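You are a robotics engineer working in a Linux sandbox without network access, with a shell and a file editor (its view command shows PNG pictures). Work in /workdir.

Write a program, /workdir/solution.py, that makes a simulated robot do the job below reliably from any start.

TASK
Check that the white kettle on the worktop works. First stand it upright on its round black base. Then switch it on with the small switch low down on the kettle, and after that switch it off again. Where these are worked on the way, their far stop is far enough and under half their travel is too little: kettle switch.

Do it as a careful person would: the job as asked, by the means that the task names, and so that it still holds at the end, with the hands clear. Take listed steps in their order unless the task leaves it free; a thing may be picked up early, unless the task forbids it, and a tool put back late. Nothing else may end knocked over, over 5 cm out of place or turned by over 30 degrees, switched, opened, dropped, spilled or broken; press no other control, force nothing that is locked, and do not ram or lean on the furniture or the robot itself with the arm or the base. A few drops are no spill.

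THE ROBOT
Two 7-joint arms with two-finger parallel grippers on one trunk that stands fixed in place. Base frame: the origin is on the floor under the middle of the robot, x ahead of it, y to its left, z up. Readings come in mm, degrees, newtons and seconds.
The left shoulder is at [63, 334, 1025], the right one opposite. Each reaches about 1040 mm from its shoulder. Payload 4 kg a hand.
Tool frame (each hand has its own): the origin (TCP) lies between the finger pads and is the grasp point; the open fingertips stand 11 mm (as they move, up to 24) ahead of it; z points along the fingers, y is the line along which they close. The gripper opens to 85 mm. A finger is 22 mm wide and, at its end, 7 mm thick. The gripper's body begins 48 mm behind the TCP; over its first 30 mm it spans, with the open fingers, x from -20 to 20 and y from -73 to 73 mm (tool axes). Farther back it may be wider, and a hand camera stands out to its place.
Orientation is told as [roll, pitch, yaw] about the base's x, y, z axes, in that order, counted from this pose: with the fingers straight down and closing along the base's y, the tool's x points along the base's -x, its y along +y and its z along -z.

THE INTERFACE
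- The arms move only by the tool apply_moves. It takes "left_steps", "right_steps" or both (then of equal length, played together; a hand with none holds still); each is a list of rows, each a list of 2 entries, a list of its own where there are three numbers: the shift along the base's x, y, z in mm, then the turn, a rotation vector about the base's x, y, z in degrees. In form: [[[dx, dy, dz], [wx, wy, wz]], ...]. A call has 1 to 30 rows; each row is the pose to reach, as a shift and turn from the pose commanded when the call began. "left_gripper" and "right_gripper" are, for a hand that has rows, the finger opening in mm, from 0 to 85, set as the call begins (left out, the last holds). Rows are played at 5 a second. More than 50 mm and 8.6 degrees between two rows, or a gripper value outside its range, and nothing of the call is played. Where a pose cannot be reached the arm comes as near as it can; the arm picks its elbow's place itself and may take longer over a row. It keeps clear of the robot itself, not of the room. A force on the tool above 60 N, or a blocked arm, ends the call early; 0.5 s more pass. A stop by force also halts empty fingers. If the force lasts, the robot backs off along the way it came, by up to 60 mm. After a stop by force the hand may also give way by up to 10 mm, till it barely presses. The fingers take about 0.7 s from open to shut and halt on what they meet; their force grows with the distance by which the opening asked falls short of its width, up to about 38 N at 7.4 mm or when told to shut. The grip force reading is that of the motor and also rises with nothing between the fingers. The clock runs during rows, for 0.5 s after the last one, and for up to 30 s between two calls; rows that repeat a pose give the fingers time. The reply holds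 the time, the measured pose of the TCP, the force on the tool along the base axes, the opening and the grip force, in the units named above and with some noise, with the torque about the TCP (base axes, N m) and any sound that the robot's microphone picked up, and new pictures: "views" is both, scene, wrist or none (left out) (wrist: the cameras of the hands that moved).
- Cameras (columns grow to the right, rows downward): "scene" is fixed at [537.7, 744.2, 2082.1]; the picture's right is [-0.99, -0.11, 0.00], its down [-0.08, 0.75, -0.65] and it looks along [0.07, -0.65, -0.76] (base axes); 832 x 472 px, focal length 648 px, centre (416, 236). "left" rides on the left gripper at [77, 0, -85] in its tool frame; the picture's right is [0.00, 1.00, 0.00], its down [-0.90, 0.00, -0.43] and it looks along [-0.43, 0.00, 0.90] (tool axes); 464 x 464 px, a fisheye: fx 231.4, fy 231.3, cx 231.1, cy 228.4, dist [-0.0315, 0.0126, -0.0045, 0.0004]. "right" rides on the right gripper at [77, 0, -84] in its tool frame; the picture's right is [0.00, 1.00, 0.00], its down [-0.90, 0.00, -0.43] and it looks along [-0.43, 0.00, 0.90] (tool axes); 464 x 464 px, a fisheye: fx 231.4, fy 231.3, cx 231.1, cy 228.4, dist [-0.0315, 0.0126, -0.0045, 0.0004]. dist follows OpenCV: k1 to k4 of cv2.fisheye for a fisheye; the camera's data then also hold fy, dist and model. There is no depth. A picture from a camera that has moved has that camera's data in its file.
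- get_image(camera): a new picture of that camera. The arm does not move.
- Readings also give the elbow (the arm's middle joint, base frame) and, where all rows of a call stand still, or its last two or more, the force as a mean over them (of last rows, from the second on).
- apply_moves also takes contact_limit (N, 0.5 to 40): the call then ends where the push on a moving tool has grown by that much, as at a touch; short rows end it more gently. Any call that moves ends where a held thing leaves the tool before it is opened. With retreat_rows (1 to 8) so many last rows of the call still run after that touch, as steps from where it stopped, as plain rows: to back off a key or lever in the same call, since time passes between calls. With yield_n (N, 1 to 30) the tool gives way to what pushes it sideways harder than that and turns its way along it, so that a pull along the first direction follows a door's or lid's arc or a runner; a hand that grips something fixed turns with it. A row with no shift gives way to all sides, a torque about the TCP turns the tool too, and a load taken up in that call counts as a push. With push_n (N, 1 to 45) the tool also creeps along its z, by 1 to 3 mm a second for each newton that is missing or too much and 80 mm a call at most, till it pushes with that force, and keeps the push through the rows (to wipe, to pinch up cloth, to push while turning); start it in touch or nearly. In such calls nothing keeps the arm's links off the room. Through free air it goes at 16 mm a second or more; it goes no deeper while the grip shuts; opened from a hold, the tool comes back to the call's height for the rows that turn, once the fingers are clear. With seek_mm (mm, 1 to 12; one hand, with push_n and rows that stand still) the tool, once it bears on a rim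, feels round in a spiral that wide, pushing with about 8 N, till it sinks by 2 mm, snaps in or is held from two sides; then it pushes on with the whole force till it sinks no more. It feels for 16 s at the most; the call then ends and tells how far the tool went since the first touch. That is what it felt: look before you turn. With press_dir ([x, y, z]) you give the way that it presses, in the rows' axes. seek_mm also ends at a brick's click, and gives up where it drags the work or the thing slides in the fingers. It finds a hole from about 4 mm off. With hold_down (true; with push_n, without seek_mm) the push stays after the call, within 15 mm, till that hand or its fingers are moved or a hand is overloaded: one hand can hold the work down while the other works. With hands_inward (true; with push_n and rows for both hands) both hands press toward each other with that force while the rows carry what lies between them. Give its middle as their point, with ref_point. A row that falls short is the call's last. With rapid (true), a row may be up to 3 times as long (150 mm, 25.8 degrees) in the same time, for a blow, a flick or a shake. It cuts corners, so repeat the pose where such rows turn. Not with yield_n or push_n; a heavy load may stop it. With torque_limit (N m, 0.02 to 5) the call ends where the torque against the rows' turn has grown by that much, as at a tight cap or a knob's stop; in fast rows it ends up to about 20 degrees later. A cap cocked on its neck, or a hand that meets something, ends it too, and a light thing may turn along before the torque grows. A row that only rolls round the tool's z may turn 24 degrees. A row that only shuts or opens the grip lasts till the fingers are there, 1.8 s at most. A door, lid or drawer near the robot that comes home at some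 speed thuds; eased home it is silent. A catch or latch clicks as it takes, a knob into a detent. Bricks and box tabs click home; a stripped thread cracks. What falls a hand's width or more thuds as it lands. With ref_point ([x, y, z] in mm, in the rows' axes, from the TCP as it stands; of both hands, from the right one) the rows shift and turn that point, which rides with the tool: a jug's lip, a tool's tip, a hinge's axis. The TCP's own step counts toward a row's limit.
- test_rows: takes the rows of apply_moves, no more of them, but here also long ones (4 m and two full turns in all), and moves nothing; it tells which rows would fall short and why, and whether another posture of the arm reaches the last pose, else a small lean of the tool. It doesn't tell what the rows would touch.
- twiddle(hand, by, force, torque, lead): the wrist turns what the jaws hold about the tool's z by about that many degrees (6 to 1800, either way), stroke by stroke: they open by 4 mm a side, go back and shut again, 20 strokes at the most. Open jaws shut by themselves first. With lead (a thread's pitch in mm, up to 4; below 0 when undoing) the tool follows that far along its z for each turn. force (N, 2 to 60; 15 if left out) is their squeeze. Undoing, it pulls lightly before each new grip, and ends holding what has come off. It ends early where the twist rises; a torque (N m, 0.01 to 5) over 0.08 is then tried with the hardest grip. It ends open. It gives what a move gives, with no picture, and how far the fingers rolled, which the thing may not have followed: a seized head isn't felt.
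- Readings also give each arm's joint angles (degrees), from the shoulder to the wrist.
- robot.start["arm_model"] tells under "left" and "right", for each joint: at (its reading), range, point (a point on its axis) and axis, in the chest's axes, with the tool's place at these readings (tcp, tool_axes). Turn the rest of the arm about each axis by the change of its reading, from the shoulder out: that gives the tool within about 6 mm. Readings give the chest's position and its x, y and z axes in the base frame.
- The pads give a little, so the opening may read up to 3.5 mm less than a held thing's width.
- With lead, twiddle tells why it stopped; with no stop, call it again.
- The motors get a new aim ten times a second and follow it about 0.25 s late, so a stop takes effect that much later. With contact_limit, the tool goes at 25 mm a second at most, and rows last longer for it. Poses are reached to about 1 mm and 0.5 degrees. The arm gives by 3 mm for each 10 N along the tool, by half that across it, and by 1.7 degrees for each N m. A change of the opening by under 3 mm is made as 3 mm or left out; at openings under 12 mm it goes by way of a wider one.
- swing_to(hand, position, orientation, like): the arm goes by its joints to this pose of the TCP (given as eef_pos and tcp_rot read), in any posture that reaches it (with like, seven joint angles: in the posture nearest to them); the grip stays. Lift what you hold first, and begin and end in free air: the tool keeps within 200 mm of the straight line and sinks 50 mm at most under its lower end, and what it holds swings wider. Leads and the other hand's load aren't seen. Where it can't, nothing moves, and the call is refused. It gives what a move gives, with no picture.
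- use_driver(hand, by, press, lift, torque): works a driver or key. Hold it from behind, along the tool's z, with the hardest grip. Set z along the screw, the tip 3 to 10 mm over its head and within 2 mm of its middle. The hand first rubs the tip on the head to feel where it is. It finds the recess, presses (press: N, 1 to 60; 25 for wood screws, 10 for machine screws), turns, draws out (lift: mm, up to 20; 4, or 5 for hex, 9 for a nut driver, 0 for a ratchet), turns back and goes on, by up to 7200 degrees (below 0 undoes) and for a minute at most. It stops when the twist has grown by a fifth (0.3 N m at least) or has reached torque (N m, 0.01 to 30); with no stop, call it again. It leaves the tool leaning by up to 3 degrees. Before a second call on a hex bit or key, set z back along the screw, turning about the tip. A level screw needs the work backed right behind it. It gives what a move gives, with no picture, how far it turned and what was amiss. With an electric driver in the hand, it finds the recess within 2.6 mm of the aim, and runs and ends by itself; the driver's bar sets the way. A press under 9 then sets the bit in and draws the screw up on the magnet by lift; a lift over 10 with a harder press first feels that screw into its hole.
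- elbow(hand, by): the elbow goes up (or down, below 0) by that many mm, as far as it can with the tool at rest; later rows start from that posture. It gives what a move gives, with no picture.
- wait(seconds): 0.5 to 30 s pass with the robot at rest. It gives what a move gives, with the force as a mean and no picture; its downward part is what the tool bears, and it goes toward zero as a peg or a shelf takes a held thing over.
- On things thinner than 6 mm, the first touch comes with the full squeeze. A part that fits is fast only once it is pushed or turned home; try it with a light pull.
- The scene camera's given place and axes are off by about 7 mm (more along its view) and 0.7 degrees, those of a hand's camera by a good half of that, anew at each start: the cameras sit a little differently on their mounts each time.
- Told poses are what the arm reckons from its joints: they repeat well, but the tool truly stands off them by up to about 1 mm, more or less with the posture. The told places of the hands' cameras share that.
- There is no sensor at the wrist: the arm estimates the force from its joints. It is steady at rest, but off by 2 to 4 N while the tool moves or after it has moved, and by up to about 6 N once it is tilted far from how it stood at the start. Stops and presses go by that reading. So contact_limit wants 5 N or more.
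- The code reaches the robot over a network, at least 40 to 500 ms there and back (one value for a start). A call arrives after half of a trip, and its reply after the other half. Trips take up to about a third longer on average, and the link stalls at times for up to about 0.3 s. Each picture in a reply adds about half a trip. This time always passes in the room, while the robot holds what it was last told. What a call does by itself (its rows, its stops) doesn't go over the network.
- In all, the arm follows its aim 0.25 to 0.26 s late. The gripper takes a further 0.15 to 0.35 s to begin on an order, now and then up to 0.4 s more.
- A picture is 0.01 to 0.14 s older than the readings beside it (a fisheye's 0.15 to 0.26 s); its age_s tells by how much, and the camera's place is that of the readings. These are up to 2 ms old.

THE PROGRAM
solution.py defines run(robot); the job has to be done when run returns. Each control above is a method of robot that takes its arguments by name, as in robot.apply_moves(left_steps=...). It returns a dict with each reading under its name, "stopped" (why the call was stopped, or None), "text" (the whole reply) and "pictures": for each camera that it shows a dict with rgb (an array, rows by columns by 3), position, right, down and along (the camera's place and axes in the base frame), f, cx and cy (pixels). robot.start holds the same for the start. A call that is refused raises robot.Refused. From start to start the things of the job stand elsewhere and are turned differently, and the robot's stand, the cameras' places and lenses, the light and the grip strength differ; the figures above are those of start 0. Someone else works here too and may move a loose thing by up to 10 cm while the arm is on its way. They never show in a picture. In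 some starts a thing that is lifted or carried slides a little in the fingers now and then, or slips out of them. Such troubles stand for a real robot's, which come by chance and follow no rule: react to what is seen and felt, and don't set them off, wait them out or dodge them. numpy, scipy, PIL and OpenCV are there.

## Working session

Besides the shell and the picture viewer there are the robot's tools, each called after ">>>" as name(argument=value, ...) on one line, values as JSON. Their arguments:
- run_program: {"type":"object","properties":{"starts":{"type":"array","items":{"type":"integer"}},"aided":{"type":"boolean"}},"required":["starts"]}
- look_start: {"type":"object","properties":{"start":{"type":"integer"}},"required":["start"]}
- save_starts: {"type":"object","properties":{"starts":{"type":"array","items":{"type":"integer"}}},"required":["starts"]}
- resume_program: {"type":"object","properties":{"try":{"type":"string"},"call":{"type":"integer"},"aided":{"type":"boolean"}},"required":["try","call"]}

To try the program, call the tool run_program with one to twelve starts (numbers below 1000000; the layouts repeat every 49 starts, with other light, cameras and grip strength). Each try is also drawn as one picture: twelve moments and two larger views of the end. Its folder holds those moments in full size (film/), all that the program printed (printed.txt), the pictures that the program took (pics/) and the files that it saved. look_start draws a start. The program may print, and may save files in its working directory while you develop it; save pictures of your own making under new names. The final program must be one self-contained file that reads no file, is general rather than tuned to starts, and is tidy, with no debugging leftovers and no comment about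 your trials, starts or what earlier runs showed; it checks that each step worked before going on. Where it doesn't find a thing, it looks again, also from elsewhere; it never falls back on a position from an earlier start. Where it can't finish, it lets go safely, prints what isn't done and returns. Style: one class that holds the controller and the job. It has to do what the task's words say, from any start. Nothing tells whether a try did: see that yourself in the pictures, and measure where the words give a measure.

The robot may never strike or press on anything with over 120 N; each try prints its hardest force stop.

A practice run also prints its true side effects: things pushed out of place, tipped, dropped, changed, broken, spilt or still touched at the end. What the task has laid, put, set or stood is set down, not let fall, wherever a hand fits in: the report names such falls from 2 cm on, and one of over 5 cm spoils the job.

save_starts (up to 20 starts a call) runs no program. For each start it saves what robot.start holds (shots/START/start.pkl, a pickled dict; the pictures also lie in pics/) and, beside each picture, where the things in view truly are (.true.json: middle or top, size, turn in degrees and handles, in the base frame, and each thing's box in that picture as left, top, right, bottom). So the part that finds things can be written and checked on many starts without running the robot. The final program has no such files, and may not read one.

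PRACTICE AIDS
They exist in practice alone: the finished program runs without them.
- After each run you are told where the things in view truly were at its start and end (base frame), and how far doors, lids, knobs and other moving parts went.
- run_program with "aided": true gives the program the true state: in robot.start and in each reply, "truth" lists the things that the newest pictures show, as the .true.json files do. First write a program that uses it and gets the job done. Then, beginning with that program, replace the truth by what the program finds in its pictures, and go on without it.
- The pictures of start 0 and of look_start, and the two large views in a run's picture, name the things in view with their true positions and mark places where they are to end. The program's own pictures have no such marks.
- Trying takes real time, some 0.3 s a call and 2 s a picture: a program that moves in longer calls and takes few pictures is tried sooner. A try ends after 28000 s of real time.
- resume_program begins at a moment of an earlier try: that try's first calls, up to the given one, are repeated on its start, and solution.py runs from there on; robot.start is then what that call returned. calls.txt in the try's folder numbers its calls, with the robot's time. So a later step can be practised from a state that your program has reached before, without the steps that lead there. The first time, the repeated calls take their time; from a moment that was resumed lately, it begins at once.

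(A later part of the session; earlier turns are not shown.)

>>> run_program(starts=[0,8,42,6], aided=true)

```text
start 0: the program ran to its end; ended at 436 s after 161 calls; force stops 0; side effects: none; picture: runs/015_start0/film.png
truly, at the start (base frame, mm): kettle middle [560.0, -219.0, 1008.0], turned -79.0 degrees; kettle base top [965.0, 116.0, 927.0], turned 54.0 degrees; kettle switch middle [470.0, -261.0, 932.0], turned to -0.0 degrees (shut 0.0, open 14.0); kettle lid middle [555.0, -191.0, 1109.0], turned to -0.0 degrees (shut 0.0, open 82.0); mug middle [633.0, 105.0, 957.0], turned 155.0 degrees; toaster browning dial middle [678.0, -421.0, 948.0], turned to 100.0 degrees (shut 0.0, open 250.0)
truly, at the end (base frame, mm): kettle middle [519.0, -162.0, 1008.0], turned 152.0 degrees; kettle base top [973.0, 117.0, 927.0], turned 55.0 degrees; kettle switch middle [543.0, -66.0, 932.0], turned to 0.0 degrees (shut 0.0, open 14.0); kettle lid middle [543.0, -176.0, 1109.0], turned to -0.0 degrees (shut 0.0, open 82.0); toaster browning dial middle [678.0, -421.0, 948.0], turned to 100.0 degrees (shut 0.0, open 250.0); toaster lever middle [790.0, -401.0, 1036.0], slid to -0.0 (shut 0.0, open 76.0)
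truly, parts that move: kettle switch turns from 0 (shut) to 14 (open) degrees: -0 at the start, -0 to -0 on the way, 0 at the end; kettle lid turns from 0 (shut) to 82 (open) degrees: -0 at the start, -0 to -0 on the way, -0 at the end; toaster browning dial turns from 0 (shut) to 250 (open) degrees: 100 at the start, 100 to 100 on the way, 100 at the end; toaster lever slides from 0 (shut) to 76 (open) mm: -0 at the start, -0 to -0 on the way, -0 at the end; top pantry unit drawer slides from 0 (shut) to 475 (open) mm: 0 at the start, 0 to 0 on the way, 0 at the end; toaster cancel button slides from 0 (shut) to 2 (open) mm: -0 at the start, -0 to -0 on the way, -0 at the end
Setback: the kettle did not get where it was sent
Setback: the kettle did not get where it was sent
Setback: the kettle did not get where it was sent
Setback: the kettle did not get where it was sent
Not done: stand the kettle on its base, switch it on, switch it off

start 8: the program ran to its end; ended at 369 s after 142 calls; force stops 0; side effects: none; picture: runs/015_start8/film.png
truly, at the start (base frame, mm): kettle middle [612.0, -80.0, 1008.0], turned -96.0 degrees; kettle base top [856.0, -42.0, 927.0], turned -149.0 degrees; kettle switch middle [513.0, -92.0, 932.0], turned to -0.0 degrees (shut 0.0, open 14.0); kettle lid middle [615.0, -52.0, 1109.0], turned to -0.0 degrees (shut 0.0, open 82.0); mug middle [616.0, 196.0, 957.0], turned 164.0 degrees
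truly, at the end (base frame, mm): kettle middle [588.0, -70.0, 1008.0], turned -156.0 degrees; kettle base top [894.0, -42.0, 927.0], turned -151.0 degrees; kettle switch middle [526.0, 8.0, 932.0], turned to 0.0 degrees (shut 0.0, open 14.0); kettle lid middle [613.0, -59.0, 1109.0], turned to -0.0 degrees (shut 0.0, open 82.0); toaster browning dial middle [741.0, -317.0, 948.0], turned to 100.0 degrees (shut 0.0, open 250.0); toaster cancel button middle [741.0, -257.0, 948.0], slid to -0.0 (shut 0.0, open 2.0)
truly, parts that move: kettle switch turns from 0 (shut) to 14 (open) degrees: -0 at the start, -0 to -0 on the way, 0 at the end; kettle lid turns from 0 (shut) to 82 (open) degrees: -0 at the start, -0 to -0 on the way, -0 at the end; toaster browning dial turns from 0 (shut) to 250 (open) degrees: 100 at the start, 100 to 100 on the way, 100 at the end; toaster lever slides from 0 (shut) to 76 (open) mm: -0 at the start, -0 to -0 on the way, -0 at the end; toaster cancel button slides from 0 (shut) to 2 (open) mm: -0 at the start, -0 to -0 on the way, -0 at the end; top pantry unit drawer slides from 0 (shut) to 475 (open) mm: 0 at the start, 0 to 0 on the way, 0 at the end
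Setback: the kettle did not get where it was sent
Setback: a thing has been moved while the kettle was on its way
Setback: a thing has been moved while the kettle was on its way
Setback: a thing has been moved while the kettle was on its way
Not done: stand the kettle on its base, switch it on, switch it off

start 42: the program ran to its end; ended at 560 s after 199 calls; force stops 0; side effects: none; picture: runs/015_start42/film.png
truly, at the start (base frame, mm): kettle middle [572.0, -39.0, 1008.0], turned -11.0 degrees; kettle base top [957.0, 167.0, 927.0], turned 104.0 degrees; kettle switch middle [578.0, -138.0, 932.0], turned to -0.0 degrees (shut 0.0, open 14.0); kettle lid middle [545.0, -33.0, 1109.0], turned to -0.0 degrees (shut 0.0, open 82.0); mug middle [586.0, 211.0, 957.0], turned 165.0 degrees
truly, at the end (base frame, mm): kettle middle [542.0, -50.0, 1008.0], turned -98.0 degrees; kettle base top [949.0, 173.0, 927.0], turned 102.0 degrees; kettle switch middle [443.0, -60.0, 932.0], turned to 0.0 degrees (shut 0.0, open 14.0); kettle lid middle [547.0, -22.0, 1109.0], turned to -0.0 degrees (shut 0.0, open 82.0); mug middle [586.0, 211.0, 957.0], turned 165.0 degrees
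truly, parts that move: kettle switch turns from 0 (shut) to 14 (open) degrees: -0 at the start, -0 to -0 on the way, 0 at the end; kettle lid turns from 0 (shut) to 82 (open) degrees: -0 at the start, -0 to -0 on the way, -0 at the end; toaster browning dial turns from 0 (shut) to 250 (open) degrees: 100 at the start, 100 to 100 on the way, 100 at the end; toaster lever slides from 0 (shut) to 76 (open) mm: -0 at the start, -0 to -0 on the way, -0 at the end; toaster cancel button slides from 0 (shut) to 2 (open) mm: -0 at the start, -0 to -0 on the way, -0 at the end; top pantry unit drawer slides from 0 (shut) to 475 (open) mm: 0 at the start, 0 to 0 on the way, 0 at the end; tap spout turns from 0 (shut) to 60 (open) degrees: 0 at the start, 0 to 0 on the way, 0 at the end
Setback: the kettle did not get where it was sent
Setback: the kettle did not get where it was sent
Setback: the kettle did not get where it was sent
Setback: the kettle did not get where it was sent
Not done: stand the kettle on its base, switch it on, switch it off

start 6: the program ran to its end; ended at 408 s after 127 calls; force stops 0; side effects: none; picture: runs/015_start6/film.png
truly, at the start (base frame, mm): kettle middle [634.0, -116.0, 1008.0], turned -101.0 degrees; kettle base top [876.0, -105.0, 927.0], turned 18.0 degrees; kettle switch middle [535.0, -122.0, 932.0], turned to -0.0 degrees (shut 0.0, open 14.0); kettle lid middle [640.0, -89.0, 1109.0], turned to -0.0 degrees (shut 0.0, open 82.0); mug middle [681.0, 154.0, 957.0], turned 154.0 degrees
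truly, at the end (base frame, mm): kettle middle [605.0, -97.0, 1008.0], turned -161.0 degrees; kettle base top [876.0, -105.0, 927.0], turned 18.0 degrees; kettle switch middle [550.0, -14.0, 932.0], turned to 0.0 degrees (shut 0.0, open 14.0); kettle lid middle [631.0, -89.0, 1109.0], turned to -0.0 degrees (shut 0.0, open 82.0)
truly, parts that move: kettle switch turns from 0 (shut) to 14 (open) degrees: -0 at the start, -0 to -0 on the way, 0 at the end; kettle lid turns from 0 (shut) to 82 (open) degrees: -0 at the start, -0 to -0 on the way, -0 at the end; toaster browning dial turns from 0 (shut) to 250 (open) degrees: 100 at the start, 100 to 100 on the way, 100 at the end; toaster lever slides from 0 (shut) to 76 (open) mm: -0 at the start, -0 to -0 on the way, -0 at the end; top pantry unit drawer slides from 0 (shut) to 475 (open) mm: 0 at the start, 0 to 0 on the way, 0 at the end; toaster cancel button slides from 0 (shut) to 2 (open) mm: -0 at the start, -0 to -0 on the way, -0 at the end
Setback: the kettle did not get where it was sent
Setback: the kettle did not get where it was sent
Setback: the kettle did not get where it was sent
Setback: the kettle did not get where it was sent
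Not done: stand the kettle on its base, switch it on, switch it off
```

```bash
cd /workdir; for s in 0 6; do echo == $s; cut -c1-190 runs/015_start$s/log.txt | awk '/SETBACK/{n++} n<2' | head -75; done
```

```text
== 0
   0.0 LOOK0 k q0.87 [ 555.7 -188.2  909.6] y-79 t0.2 err[ 1.6  0.4 -0.4 -0.1] ; b q0.83 [965.5 118.1 909.6] y0 t0.2 err[ 0.5  2.1 -0.4  0. ] tt0 1.0s
   0.0    spot toaster [ 825. -400.] -5.0 true (array([ 821., -404.]), np.float64(-5.0))
   0.0    spot mug [640. 100.] 45.0 true (array([650.,  97.]), np.float64(155.0))
   6.3   swing l 0 [ 470  291 1290] F [-0.5, -1.0, -2.4] g 85.3 q [ -7   1  11  71 -32  92  60] ('like', array([-18,   1,   0,  71, -32,  92,  60])) 
  12.1   swing r 0 [ 470 -290 1289] F [-0.6, -0.8, 1.2] g 85.3 q [-34  -1 -17  73 -29  88  54] ('like', array([-16,  -2,   0,  73, -29,  88,  53])) 
  12.1 LOOK1 k q0.90 [ 553.3 -187.6  910.2] y-79 t0.2 err[-0.8  1.   0.2  0.2] ; b q0.87 [965.3 115.  908.6] y-0 t0.4 err[ 0.3 -1.  -1.4  0. ] tt0 0.1s
  12.1    spot toaster [ 820. -405.] -5.0 true (array([ 821., -404.]), np.float64(-5.0))
  12.1    spot mug [640. 105.] 150.0 true (array([650.,  97.]), np.float64(155.0))
  12.1 PLAN right turn -125 lean 0 [14. 10.  0. 54. 13. 98. 90.]
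  23.7   swing r 0 [ 512 -288 1290] F [1.5, -0.8, 1.7] g 85.3 q [12 10 -2 53 13 98 90]  
  23.7 LOOK2 k q0.92 [ 554.  -188.6  910.5] y-79 t0.1 err[-0.1 -0.1  0.5  0.2] ; b q0.84 [965.3 114.6 909. ] y-0 t0.3 err[ 0.3 -1.4 -1.   0. ] tt0 0.1s
  32.8   apply r 7 [ 573 -283 1132] F [0.0, -1.6, -0.4] g 50.4 q [11 28  0 54 10 98 92]  
  32.8 LOOK3 k q0.90 [ 553.1 -187.9  910.7] y-79 t0.3 err[-1.   0.6  0.7  0.1] ; b q0.86 [965.  114.4 908.7] y-0 t0.2 err[ 0.  -1.6 -1.3  0. ] tt0 0.1s
  36.8   apply r 3 [ 573 -291 1090] F [0.0, -0.5, 0.8] g 50.4 q [10 28 -1 63 10 89 91]  
  38.7   apply r 3 [ 573 -291 1090] F [0.6, 0.3, 1.5] g 23.9 q [10 28 -1 62 10 90 91]  
  48.9   apply r 30 [ 453 -159 1090] F [0.6, -0.7, 2.7] g 23.9 q [ 29  22  16  72 -11  95 -30]  
  50.3   apply r 2 [ 456 -146 1090] F [1.6, -0.8, -2.9] g 23.9 q [ 32  22  19  72 -13  95 -37]  
  53.0   apply r 3 [ 456 -146 1091] F [1.4, -0.5, 3.1] g 50.4 q [ 32  22  19  72 -14  95 -38]  
  62.6   apply r 10 [ 398 -178 1290] F [1.9, 0.1, 2.4] g 50.4 q [ 33   1  18  62 -10 102 -41]  
  62.6 LOOK4 k q0.89 [ 552.1 -187.   910.3] y157 t0.3 err[ 0.8 -0.3  0.3  0.5] ; b q0.89 [964.5 115.1 908.7] y-0 t0.3 err[-0.5 -0.9 -1.3  0. ] tt0 0.1s
  62.6 PLAN left carry to -160 n23 [  39.   23.  -51.  125.  -47. -102.   33.]
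  71.0   swing r 0 [ 470 -290 1290] F [0.9, 0.8, 1.2] g 50.4 q [ -4  -2  12  73 -28  88  52] ('like', array([-16,  -2,   0,  73, -29,  88,  53])) 
  72.7   apply r 3 [ 470 -290 1290] F [1.1, 0.9, 3.1] g 85.3 q [ -4  -2  12  74 -28  88  53]  
  81.3   swing l 0 [ 517 -114 1258] F [-1.3, -0.8, -0.9] g 85.3 q [ 28  20 -39 113 -43 -61  39]  
  84.3   swing l 0 [ 391  -86 1289] F [1.0, -1.7, 0.8] g 85.3 q [  42   24  -48  124  -47 -101   32]  
  84.3 LOOK5 k q0.91 [ 552.  -187.1  910.5] y156 t0.1 err[ 0.7 -0.4  0.5  0.5] ; b q0.86 [964.9 115.1 909.1] y-0 t0.5 err[-0.1 -0.9 -0.9  0. ] tt0 0.1s
  96.1   apply l 9 [ 430 -134 1064] F [-0.1, -1.8, 0.6] g 50.4 q [  47   46  -42  124  -47 -101   32]  
  96.1 LOOK6 k q0.89 [ 552.1 -187.   910.7] y156 t0.1 err[ 0.7 -0.4  0.7  0.4] ; b q0.89 [965.4 114.9 909.3] y-0 t0.3 err[ 0.4 -1.1 -0.7  0. ] tt0 0.1s
 100.3   apply l 3 [ 472 -151 1064] F [0.2, -0.9, 0.6] g 50.4 q [ 42  47 -40 119 -42 -95  35]  
 102.4   apply l 3 [ 472 -151 1064] F [0.0, -0.8, 0.4] g 23.1 q [ 43  47 -40 119 -42 -95  35]  
 104.3   apply l 5 [ 472 -152 1097] F [-0.2, -0.6, -13.5] g 23.1 q [ 41  41 -42 117 -45 -89  39]  
 104.3 LOOK7 k q0.79 [ 549.9 -186.8  942.1] y157 t1.0 err[-0.6 -0.7  0.1 -0.5] ; b q0.88 [966.2 114.8 909.8] y-0 t0.3 err[ 1.2 -1.2 -0.2  0. ] tt1 0.1s
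 109.1   apply l 13 [ 578  -86 1102] F [-1.1, 0.1, -12.8] g 23.1 q [ 33  43 -37 111 -45 -87  40]  
 109.1 LOOK8 k q0.82 [ 664.3 -105.4  947.8] y168 t0.1 err[1.  0.1 0.8 0.2] ; b q0.88 [965.7 114.7 910. ] y0 t0.2 err[ 0.7 -1.3 -0.   0. ] tt0 0.1s
 115.0   apply l 14 [ 708  -11 1105] F [0.2, 1.1, -13.9] g 23.1 q [ 26  47 -33  96 -47 -80  46]  
 115.0 LOOK9 k q0.82 [795.4  -7.2 950.3] y-178 t0.5 err[1.4 0.7 0.3 0.2] ; b q0.85 [966.2 115.8 909.8] y0 t0.1 err[ 1.2 -0.2 -0.2  0. ] tt1 0.1s
 120.0   apply l 14 [ 842   63 1088] F [-0.8, 4.1, -7.3] g 23.1 q [ 23  58 -27  70 -50 -74  56]  
 120.0 SETBACK RuntimeError: the kettle did not get where it was sent
 126.9   apply l 30 [ 568  -92 1119] F [-0.2, 1.0, -13.3] g 23.1 q [ 34  41 -38 111 -46 -86  41]  
 130.8   apply l 11 [ 470 -152 1100] F [-0.4, -1.2, -13.0] g 23.1 q [ 42  42 -42 117 -44 -91  38]  
 134.7   apply l 21 [ 470 -152 1064] F [-0.1, -1.2, -5.2] g 23.1 q [ 45  47 -38 119 -41 -96  33]  stopped in row 16 (left hand): the force on the tool changed by as much as was asked; the co
 137.7   apply l 3 [ 470 -152 1061] F [-0.6, -1.0, 0.9] g 49.9 q [ 44  47 -38 118 -42 -96  33]  
 149.9   apply l 12 [ 391  -86 1290] F [1.0, -1.5, 0.8] g 49.9 q [  44   24  -44  124  -46 -102   31]  
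 158.0   swing l 0 [ 627  108 1264] F [0.3, -2.6, -0.7] g 49.9 q [ -2   7 -13  86 -36  38  53]  
 161.6   swing l 0 [ 470  291 1290] F [0.0, -0.7, -1.1] g 49.9 q [-18   1   0  71 -32  92  61]  
 163.5   apply l 3 [ 470  290 1290] F [0.1, -0.5, -1.1] g 84.8 q [-18   1   0  71 -32  92  61]  
 165.0   swing r 0 [ 470 -290 1290] F [-1.4, -0.2, 2.4] g 85.3 q [ -3  -2  12  74 -28  87  52] ('like', array([-16,  -2,   0,  73, -29,  87,  53])) 
 165.0 LOOK10 k q0.91 [ 551.3 -185.5  910.2] y156 t0.1 err[ 1.   0.1  0.2 -0. ] ; b q0.87 [966.6 114.4 909.1] y-0 t0.3 err[ 0.6 -0.6 -0.9  0. ] tt0 0.2s
 165.0    spot toaster [ 820. -405.] -5.0 true (array([ 821., -403.]), np.float64(-5.0))
 165.0    spot mug [645. 105.] 150.0 true (array([650.,  97.]), np.float64(155.0))
 165.0 PLAN left carry to -160 n23 [  38.   23.  -52.  126.  -46. -102.   33.]
 176.6   swing l 0 [ 519 -108 1258] F [-0.2, -3.4, 0.0] g 84.8 q [ 28  18 -38 113 -43 -59  38]  
 179.6   swing l 0 [ 391  -83 1290] F [0.2, -0.8, 1.6] g 84.8 q [  41   23  -48  125  -46 -101   32]  
 179.6 LOOK11 k q0.94 [ 551.3 -185.3  910.7] y156 t0.1 err[ 0.9  0.3  0.7 -0. ] ; b q0.85 [966.3 114.5 909.7] y0 t0.3 err[ 0.3 -0.5 -0.3  0. ] tt0 0.1s
 191.4   apply l 9 [ 430 -131 1064] F [-0.5, -0.9, -0.2] g 49.9 q [  46   46  -42  124  -46 -101   32]  
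 191.4 LOOK12 k q0.90 [ 551.1 -185.3  910.8] y156 t0.1 err[ 0.8  0.3  0.8 -0.1] ; b q0.88 [966.3 114.5 909.9] y0 t0.2 err[ 0.3 -0.5 -0.1  0. ] tt0 0.1s
 195.3   apply l 3 [ 471 -150 1064] F [-2.0, -0.8, -1.8] g 49.9 q [ 42  46 -40 119 -41 -94  35]  
 197.2   apply l 3 [ 470 -150 1064] F [-2.5, -0.9, -1.7] g 22.9 q [ 42  46 -40 119 -41 -94  35]  
 199.0   apply l 5 [ 472 -149 1097] F [-2.1, -1.2, -14.3] g 22.9 q [ 40  41 -42 118 -44 -89  39]  
 199.0 LOOK13 k q0.77 [ 548.9 -184.2  942.4] y156 t1.1 err[-1.5  1.4  0.4 -0.2] ; b q0.89 [965.7 113.9 909.6] y0 t0.2 err[-0.3 -1.1 -0.4  0. ] tt1 0.1s
 203.7   apply l 13 [ 578  -85 1101] F [0.5, 0.0, -12.6] g 22.9 q [ 32  43 -38 112 -44 -86  40]  
 203.7 LOOK14 k q0.82 [ 666.3 -104.6  947.1] y168 t0.5 err[ 0.9 -1.2  1.1 -0.1] ; b q0.86 [967.6 115.4 909.8] y0 t0.0 err[ 1.6  0.4 -0.2  0. ] tt0 0.1s
 209.6   apply l 14 [ 709   -9 1106] F [-0.1, 0.1, -14.5] g 22.9 q [ 25  47 -34  96 -47 -80  47]  
 209.6 LOOK15 k q0.82 [798.   -6.1 952.7] y-178 t0.2 err[ 1.1 -0.2  0.7 -0. ] ; b q0.84 [966.8 114.9 910.2] y0 t0.0 err[ 0.8 -0.1  0.2  0. ] tt0 0.1s
 214.5   apply l 14 [ 844   63 1089] F [-1.0, -0.3, -8.7] g 22.9 q [ 22  58 -28  70 -51 -73  58]  
== 6
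   0.0 LOOK0 k q0.91 [642.  -85.8 909.6] y-101 t0.3 err[ 2.1 -0.2 -0.4  0.4] ; b q0.84 [ 877.9 -104.4  910.6] y0 t0.5 err[1.9 0.6 0.6 0. ] tt0 0.9s
   0.0    spot toaster [ 865. -355.] -5.0 true 
   0.0    spot mug [680. 145.] 45.0 true (array([698., 146.]), np.float64(154.0))
   5.2   swing l 0 [ 470  290 1291] F [-1.2, 1.1, -0.8] g 85.2 q [-12  -1  17  83 -49  89  79] ('like', array([-29,  -1,   0,  83, -49,  89,  79])) 
  11.9   swing r 0 [ 470 -290 1290] F [0.6, 2.6, -2.0] g 85.2 q [ -6  -4   6  76 -24  83  43] ('like', array([-13,  -4,   0,  76, -25,  83,  44])) 
  11.9 LOOK1 k q0.89 [640.4 -84.8 909.8] y-101 t0.1 err[ 0.5  0.8 -0.2  0.3] ; b q0.86 [ 876.5 -104.4  910.1] y0 t0.5 err[0.5 0.6 0.1 0. ] tt0 0.1s
  11.9    spot toaster [ 855. -360.] -5.0 true (array([ 857., -359.]), np.float64(-6.0))
  11.9    spot mug [690. 155.] 150.0 true (array([698., 146.]), np.float64(154.0))
  11.9 PLAN right turn -60 lean 0 [-23.  19. -40.  49.  -6.  91.  68.]
  25.9   swing r 0 [ 565 -214 1290] F [0.1, -0.4, -2.7] g 85.2 q [-22  20 -39  48  -6  91  68]  
  25.9 LOOK2 k q0.90 [640.3 -85.4 910. ] y-101 t0.1 err[ 0.4  0.2 -0.   0.3] ; b q0.87 [ 876.4 -105.1  910.1] y0 t0.4 err[ 0.4 -0.1  0.1  0. ] tt0 0.1s
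  36.2   apply r 7 [ 618 -202 1131] F [1.9, 1.8, -1.0] g 50.4 q [-12  36 -34  49   1  91  64]  
  36.2 LOOK3 k q0.92 [640.5 -85.6 909.9] y-101 t0.1 err[ 0.6 -0.  -0.1  0.3] ; b q0.85 [ 876.4 -105.   910.1] y0 t0.3 err[0.4 0.  0.1 0. ] tt0 0.1s
  41.5   apply r 3 [ 621 -188 1089] F [0.9, -1.1, -1.7] g 50.0 q [-11  36 -33  56   1  83  64]  
  43.7   apply r 3 [ 621 -188 1089] F [0.9, -0.6, -1.4] g 23.6 q [-11  36 -33  56   1  83  64]  
  49.8   apply r 16 [ 542 -119 1088] F [-1.1, -0.3, -0.1] g 23.6 q [ 11  16 -19  84  10  61 -12]  
  52.0   apply r 3 [ 542 -119 1090] F [1.5, 1.3, -0.2] g 50.4 q [ 11  16 -19  83  10  62 -12]  
  62.3   apply r 9 [ 472 -149 1289] F [0.1, 1.0, -2.4] g 50.4 q [  6  -6 -17  79  -1  68  -4]  
  62.3 LOOK4 k q0.93 [640.8 -84.2 910.1] y-160 t0.2 err[0.5 0.7 0.1 0.6] ; b q0.86 [ 876.4 -104.4  910.2] y0 t0.3 err[0.4 0.6 0.2 0. ] tt0 0.1s
  62.3 PLAN left carry to -170 n11 [  76.   37.    0.   75.  -84. -100.   50.]
  73.6   swing r 0 [ 471 -290 1380] F [-1.0, 0.7, -2.7] g 50.4 q [-20  -7   2  71 -40  85  49]  
  75.7   apply r 3 [ 471 -290 1380] F [-1.0, 0.2, -2.7] g 85.2 q [-20  -7   2  71 -40  85  49]  
  84.0   swing l 0 [ 679  -61 1340] F [-0.2, 1.2, -1.1] g 85.2 q [ 55  27   6  77 -76 -52  56]  
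  87.5   swing l 0 [ 475  -89 1290] F [1.2, -0.5, -0.5] g 85.2 q [ 77  37   1  75 -85 -99  50]  
  87.5 LOOK5 k q0.92 [640.5 -84.5 909.9] y-160 t0.2 err[ 0.2  0.4 -0.1  0.7] ; b q0.83 [ 876.  -104.9  909.6] y0 t0.5 err[ 0.   0.1 -0.4  0. ] tt0 0.1s
  87.5    spot mug [695. 140.] 135.0 true (array([698., 146.]), np.float64(154.0))
 100.7   apply l 9 [ 516 -128 1063] F [0.6, -1.5, -2.8] g 50.4 q [ 73  56  -2  75 -91 -94  49]  
 100.7 LOOK6 k q0.90 [640.3 -84.2 910.1] y-160 t0.2 err[0.  0.7 0.1 0.6] ; b q0.85 [ 876.  -104.8  909.4] y0 t0.4 err[-0.   0.2 -0.6  0. ] tt0 0.1s
 105.9   apply l 3 [ 557 -114 1063] F [-0.1, -2.0, -1.1] g 50.4 q [ 69  55  -1  75 -88 -90  50]  
 108.0   apply l 3 [ 557 -114 1063] F [-0.6, -1.5, -1.0] g 22.8 q [ 69  55  -1  75 -88 -90  50]  
 110.9   apply l 5 [ 557 -114 1101] F [0.7, -1.4, -13.1] g 22.8 q [ 69  51  -2  74 -89 -90  55]  
 110.9 LOOK7 k q0.82 [638.  -85.1 945.8] y-160 t1.1 err[-1.2 -0.7 -1.2 -0.2] ; b q0.84 [ 876.7 -104.8  909.3] y0 t0.4 err[ 0.7  0.2 -0.7  0. ] tt1 0.1s
 116.9   apply l 13 [ 697 -118 1091] F [-0.1, -1.8, -13.9] g 22.8 q [ 58  57   1  65 -80 -74  57]  
 116.9 SETBACK RuntimeError: the kettle did not get where it was sent
 120.7   apply l 13 [ 556 -112 1114] F [-0.3, -2.5, -13.6] g 22.8 q [ 69  50  -1  75 -88 -90  53]  
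 125.6   apply l 21 [ 556 -113 1064] F [1.0, -1.6, -7.3] g 22.8 q [ 69  55  -1  77 -87 -90  47]  stopped in row 20 (left hand): the force on the tool changed by as much as was asked; the com
 129.0   apply l 3 [ 556 -114 1062] F [-0.9, -1.5, -2.2] g 49.6 q [ 69  55  -1  76 -88 -90  48]  
 141.3   apply l 11 [ 474  -87 1289] F [-0.2, -0.9, -2.5] g 49.6 q [ 76  36   1  77 -84 -99  48]  
 149.0   swing l 0 [ 710  153 1343] F [-1.4, -1.1, -1.9] g 49.6 q [  3  11   0  81 -61  30  70]  
 153.1   swing l 0 [ 470  290 1290] F [-1.8, 0.5, -1.4] g 49.6 q [-17  -1  12  84 -49  89  79] ('like', array([-29,  -1,   0,  83, -49,  89,  79])) 
 155.3   apply l 3 [ 470  290 1290] F [-2.6, 0.6, -0.3] g 85.2 q [-17  -1  12  83 -49  89  78]  
 157.2   swing r 0 [ 470 -290 1290] F [-0.7, 0.8, -1.0] g 85.2 q [-17  -4  -4  76 -25  84  45]  
 157.2 LOOK8 k q0.91 [639.4 -86.7 910.1] y-160 t0.2 err[ 0.3 -0.3  0.1  0.1] ; b q0.86 [ 875.9 -105.2  909.8] y0 t0.4 err[-0.1 -0.2 -0.2  0. ] tt0 0.1s
 157.2    spot toaster [ 855. -360.] -5.0 true (array([ 857., -359.]), np.float64(-6.0))
 157.2    spot mug [690. 150.] 150.0 true (array([698., 146.]), np.float64(154.0))
 157.2 PLAN left carry to -170 n11 [  76.   38.    0.   74.  -85. -100.   51.]
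 164.2   swing r 0 [ 470 -290 1380] F [0.7, 1.3, -3.1] g 85.2 q [-20  -7   3  71 -40  84  49]  
 172.5   swing l 0 [ 684  -59 1342] F [-0.6, -0.8, -3.9] g 85.2 q [ 53  28   4  76 -76 -52  57]  
 176.2   swing l 0 [ 475  -92 1290] F [2.6, -2.1, -0.5] g 85.2 q [  77   38    1   74  -85 -100   51]  
 176.2 LOOK9 k q0.89 [639.8 -86.7 910.1] y-160 t0.2 err[ 0.6 -0.3  0.1  0.2] ; b q0.82 [ 876.1 -105.4  909.5] y0 t0.5 err[ 0.1 -0.4 -0.5  0. ] tt0 0.1s
 189.2   apply l 9 [ 515 -132 1062] F [-0.3, -1.9, 0.0] g 50.4 q [ 72  56  -3  73 -91 -95  50]  
 189.2 LOOK10 k q0.89 [639.4 -86.2 910. ] y-160 t0.1 err[0.2 0.2 0.  0. ] ; b q0.85 [ 875.9 -104.8  909.5] y0 t0.4 err[-0.1  0.2 -0.5  0. ] tt0 0.1s
 194.4   apply l 3 [ 556 -117 1064] F [-0.4, -1.9, -1.3] g 50.4 q [ 69  56  -1  74 -88 -91  50]  
 196.6   apply l 3 [ 556 -117 1063] F [-0.6, -1.1, -1.1] g 22.8 q [ 69  56  -1  74 -88 -91  50]  
 198.8   apply l 5 [ 557 -118 1099] F [0.3, -0.7, -14.0] g 22.8 q [ 68  52  -2  73 -89 -90  55]  
 198.8 LOOK11 k q0.82 [639.5 -87.4 943.9] y-160 t0.5 err[ 0.4 -0.  -0.1  0.4] ; b q0.84 [ 876.5 -104.6  909.2] y0 t0.4 err[ 0.5  0.4 -0.8  0. ] tt1 0.1s
 204.9   apply l 13 [ 696 -120 1090] F [0.4, -1.7, -12.9] g 22.8 q [ 58  57   1  65 -80 -73  58]  
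```

```bash
cd /workdir; for s in 8 42; do echo == $s; cut -c1-170 runs/015_start$s/log.txt | awk '/SETBACK/{n++} n<1' | tail -12; done; grep -n "" runs/015_start6/calls.txt | sed -n 25,45p | cut -c1-150; cat dev/exp8.py; for r in 012_start9 012_start4 012_start2; do echo $r; grep -E "apply.*-1[0-9]\.[0-9]\]" runs/$r/log.txt | cut -c1-120; done
```

```text
== 8
  87.6 LOOK5 k q0.89 [616.4 -46.4 909.8] y-156 t0.0 err[ 1.1  1.  -0.2 -0.4] ; b q0.76 [857.4 -41.  910.4] y0 t0.4 err[1.4 1.  0.4 0. ] tt0 0.1s
  98.8   apply l 9 [ 494 -100 1062] F [0.9, -2.0, 2.7] g 50.4 q [ 73  54  -4  78 -93 -98  47]  
  98.8 LOOK6 k q0.88 [616.  -47.  910.7] y-156 t0.1 err[ 0.7  0.4  0.7 -0.3] ; b q0.79 [856.9 -41.5 910.7] y0 t0.4 err[0.9 0.5 0.7 0. ] tt0 0.1s
 102.3   apply l 3 [ 536  -82 1064] F [0.0, -0.2, 3.4] g 50.4 q [ 69  54  -3  79 -91 -95  48]  
 104.2   apply l 3 [ 536  -82 1064] F [-0.1, -0.2, 3.4] g 23.2 q [ 69  54  -3  79 -91 -95  48]  
 106.5   apply l 5 [ 536  -82 1098] F [0.5, 0.6, -11.3] g 23.2 q [ 69  50  -3  78 -91 -94  52]  
 106.5 LOOK7 k q0.84 [616.2 -47.7 944.1] y-156 t0.4 err[-0.3  1.2  0.1  0.6] ; b q0.79 [857.1 -42.  910.8] y0 t0.5 err[1.1 0.  0.8 0. ] tt0 0.1s
 111.7   apply l 13 [ 674  -58 1105] F [1.4, -0.7, -11.6] g 23.2 q [ 55  46   1  86 -72 -71  44]  
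 111.7 LOOK8 k q0.88 [761.3 -44.7 950.3] y-171 t0.2 err[ 1.7 -0.5  0.3  0.1] ; b q0.66 [857.1 -41.8 910.7] y0 t0.4 err[1.1 0.2 0.7 0. ] tt0 1.4s
 116.1   apply l 8 [ 770  -41 1096] F [-0.4, 0.3, -11.4] g 23.2 q [ 45  48   3  84 -56 -55  37]  
 116.1 LOOK9 k q0.87 [855.7 -39.2 931.1] y-180 t1.4 err[-0.3  1.8  2.1  0.2] ; b q0.85 [856.  -38.7 908.7] y0 t1.9 err[ 0.   3.3 -1.3  0. ] tt2 0.2s
 118.0   apply l 1 [ 775  -40 1088] F [0.1, -0.4, -12.3] g 23.2 q [ 44  48   3  83 -57 -53  39]  
== 42
  83.2 LOOK5 k q0.87 [540.5 -31.1 910.2] y-100 t0.3 err[ 1.1  1.4  0.2 -0.3] ; b q0.84 [957.2 167.2 910.6] y0 t0.4 err[0.2 0.2 0.6 0. ] tt0 0.1s
  94.5   apply r 10 [ 516 -161 1064] F [0.1, 0.4, 0.0] g 50.5 q [-20  41  -2 111  98 -93 -27]  
  94.5 LOOK6 k q0.84 [540.4 -31.3 910.5] y-100 t0.2 err[ 1.   1.2  0.5 -0.2] ; b q0.86 [956.9 167.  910.9] y0 t0.3 err[-0.1 -0.   0.9  0. ] tt0 0.1s
  97.8   apply r 3 [ 525 -118 1064] F [-0.6, -0.4, -1.7] g 50.5 q [-15  41  -3 112  93 -89 -28]  
  99.7   apply r 3 [ 525 -118 1064] F [-0.9, -0.4, -1.5] g 23.2 q [-15  41  -3 112  93 -89 -28]  
 101.5   apply r 5 [ 525 -118 1100] F [0.3, 0.5, -16.5] g 22.7 q [-15  36  -4 111  93 -89 -33]  
 101.5 LOOK7 k q0.71 [540.8 -32.5 945.5] y-100 t0.5 err[ 0.5 -0.   0.5  0. ] ; b q0.85 [957.1 167.2 910.9] y0 t0.3 err[0.1 0.2 0.9 0. ] tt1 0.1s
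 106.3   apply r 13 [ 631  -53 1102] F [0.2, 1.7, -15.1] g 23.2 q [ -6  39  -7 104  75 -74 -34]  
 106.3 LOOK8 k q0.71 [664.7  29.4 948.5] y-112 t0.2 err[1.  1.7 0.5 0.1] ; b q0.83 [957.4 167.4 911.1] y0 t0.3 err[0.4 0.4 1.1 0. ] tt0 0.1s
 111.5   apply r 14 [ 760   25 1102] F [-1.1, 0.3, -14.2] g 23.2 q [  7  46  -8  88  54 -54 -32]  
 111.5 LOOK9 k q0.83 [810.1  95.6 947.1] y-126 t0.8 err[-0.2  0.5  0.1  0.1] ; b q0.76 [957.1 167.  911.1] y0 t0.1 err[0.1 0.  1.1 0. ] tt1 0.1s
 115.8   apply r 14 [ 890  112 1088] F [-1.3, -1.3, -4.9] g 22.7 q [ 20  60  -5  59  31 -34 -24]  
25:25 87.5 s swing_to
26:26 88.0 s get_image
27:27 88.8 s get_image
28:28 89.5 s get_image
29:29 100.7 s apply_moves
30:30 101.2 s get_image
31:31 101.8 s get_image
32:32 102.6 s get_image
33:33 105.9 s apply_moves
34:34 108.0 s apply_moves
35:35 110.9 s apply_moves
36:36 111.4 s get_image
37:37 112.1 s get_image
38:38 112.8 s get_image
39:39 116.9 s apply_moves
40:40 120.7 s apply_moves
41:41 125.6 s apply_moves
42:42 129.0 s apply_moves
43:43 141.3 s apply_moves
44:44 149.0 s swing_to
45:45 153.1 s swing_to
def run(robot):
    d=Dbg(robot); h='left'
    def rep(tag,pics=()):
        T=d.tool(h); s=dict(d.state)
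        P={c:d.call('get_image',camera=c)['pictures'][c] for c in pics}; k=d.T.get('kettle',{})
        print(tag,T[:3,3].round(1),'dip %.1f'%-np.degrees(np.arcsin(T[2,2])),'F',s[h+'_wrist_force'],'M',s[h+'_moment'],'g',s[h+'_finger_gap'],s[h+'_grasp_force'],('|',k['centre'],k['yaw'],'t',k['tilt'],k['foot_top_z'][0]) if pics else '',(s['stopped'] or '')[:30])
    def rel(v,n,w=(0,0,0),**kw): d.call('apply_moves',**{h+'_steps':[[list(np.array(v,float)*(i+1)/n),list(np.array(w,float)*(i+1)/n)] for i in range(n)]},**kw)
    def wait(): d.call('wait',seconds=1); rep(' wait')
    rep('pre',['scene']); K=truth_world(d.T)['kettle']
    G=K@shift(88,0,153)@aim(180,0)
    d.follow(h,[G@shift(z=-45),G],contact_limit=10); rep('at')
    d.grip(h,0); rep('grip')
    rel((0,0,40),5); rep('lift40',['scene']); wait()
    rel((130,110,0),14); rep('go'); wait(); wait()
    rel((110,100,0),12); rep('go',['scene']); wait(); wait()
    rel((-240,-210,0),20); rep('back'); wait()
    rel((130,110,0),14,(0,-1,0)); rep('go'); wait()
    rel((110,100,0),12,(0,1,0),contact_limit=10); rep('go slow',['scene']); wait()
    rel((0,0,-8),2); rep('down8'); wait()
    rel((2,0,0),1); rep('x2'); rel((0,2,0),1); rep('y2'); rel((0,0,2),1); rep('z2');rel((-2,-2,-2),1); rep('-2',['scene'])
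012_start9
  56.3   apply l 5 [ 569  -28 1126] F [-0.1, -3.2, -11.3] g 24.0 q [ 61  33   2 115 -59 -75  27]  left joints allow a tu
  62.0   apply l 14 [ 698   84 1116] F [-1.2, -1.8, -10.8] g 24.0 q [ 42  33   8 113 -38 -60  16]  left joints allow a t
  67.2   apply l 12 [ 809  185 1113] F [-2.9, -3.3, -10.8] g 24.0 q [ 26  38  11 102 -22 -50   8]  left joints allow a t
012_start4
  46.3   apply l 5 [ 696  -13 1121] F [0.6, 3.6, -16.6] g 24.1 q [ 42  37   1 106 -38 -61  21]  left joints allow a turn
  51.9   apply l 14 [ 757  133 1134] F [-2.3, 4.9, -17.6] g 24.1 q [ 34  35   6 105 -40 -57  21]  left joints allow a tu
  55.6   apply l 8 [ 794  212 1121] F [-1.3, 1.5, -15.8] g 24.1 q [ 28  37   9 102 -38 -53  19]  left joints allow a tur
  57.6   apply l 1 [ 796  210 1111] F [-2.2, 3.9, -11.6] g 24.1 q [ 28  38  10 102 -39 -52  19]  left joints allow a tur
  60.0   apply l 1 [ 797  210 1111] F [-2.0, 3.4, -12.5] g 24.1 q [ 28  38   9 101 -39 -53  19]  left joints allow a tur
  61.9   apply l 1 [ 795  212 1116] F [1.5, 3.5, -14.7] g 24.1 q [ 28  38   9 102 -39 -52  20]  left joints allow a turn
  63.8   apply l 1 [ 796  214 1117] F [0.3, 3.1, -14.1] g 24.1 q [ 28  38  10 102 -39 -52  20]  left joints allow a turn
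012_start2
  89.2   apply l 5 [ 739   83 1127] F [3.8, -2.6, -18.2] g 24.0 q [ -5  52   0  71  82 -82 -57]  left joints allow a tur
  93.6   apply l 7 [ 695  100 1121] F [2.9, -1.0, -15.2] g 24.0 q [  8  30   0 117  30 -59 -17]  left joints allow a tur
  98.6   apply l 8 [ 687   93 1107] F [1.7, -1.1, -11.3] g 24.0 q [ 22  30   5 121   6 -60  -3]  left joints allow a tur
 106.0   apply l 15 [ 705  152 1126] F [0.2, 0.5, -13.1] g 24.0 q [ 51  43  16  94 -80 -71  42]  left joints allow a tur
 111.8   apply l 10 [ 714  268 1130] F [-0.4, 0.2, -13.1] g 24.0 q [ 43  40  21 106 -65 -68  26]  left joints allow a tu
 115.1   apply l 1 [ 715  268 1129] F [-0.5, 0.4, -10.3] g 24.0 q [ 43  42  21 107 -63 -71  23]  left joints allow a tur
 118.3   apply l 1 [ 714  266 1130] F [0.7, 0.1, -12.6] g 23.6 q [ 43  45  22 107 -61 -75  19]  left joints allow a turn
 121.5   apply l 1 [ 713  266 1131] F [0.3, 0.4, -13.3] g 23.6 q [ 44  48  24 106 -61 -79  17]  left joints allow a turn
 124.7   apply l 1 [ 710  264 1134] F [0.8, 0.1, -11.5] g 24.0 q [ 44  51  25 106 -60 -83  14]  left joints allow a turn
```

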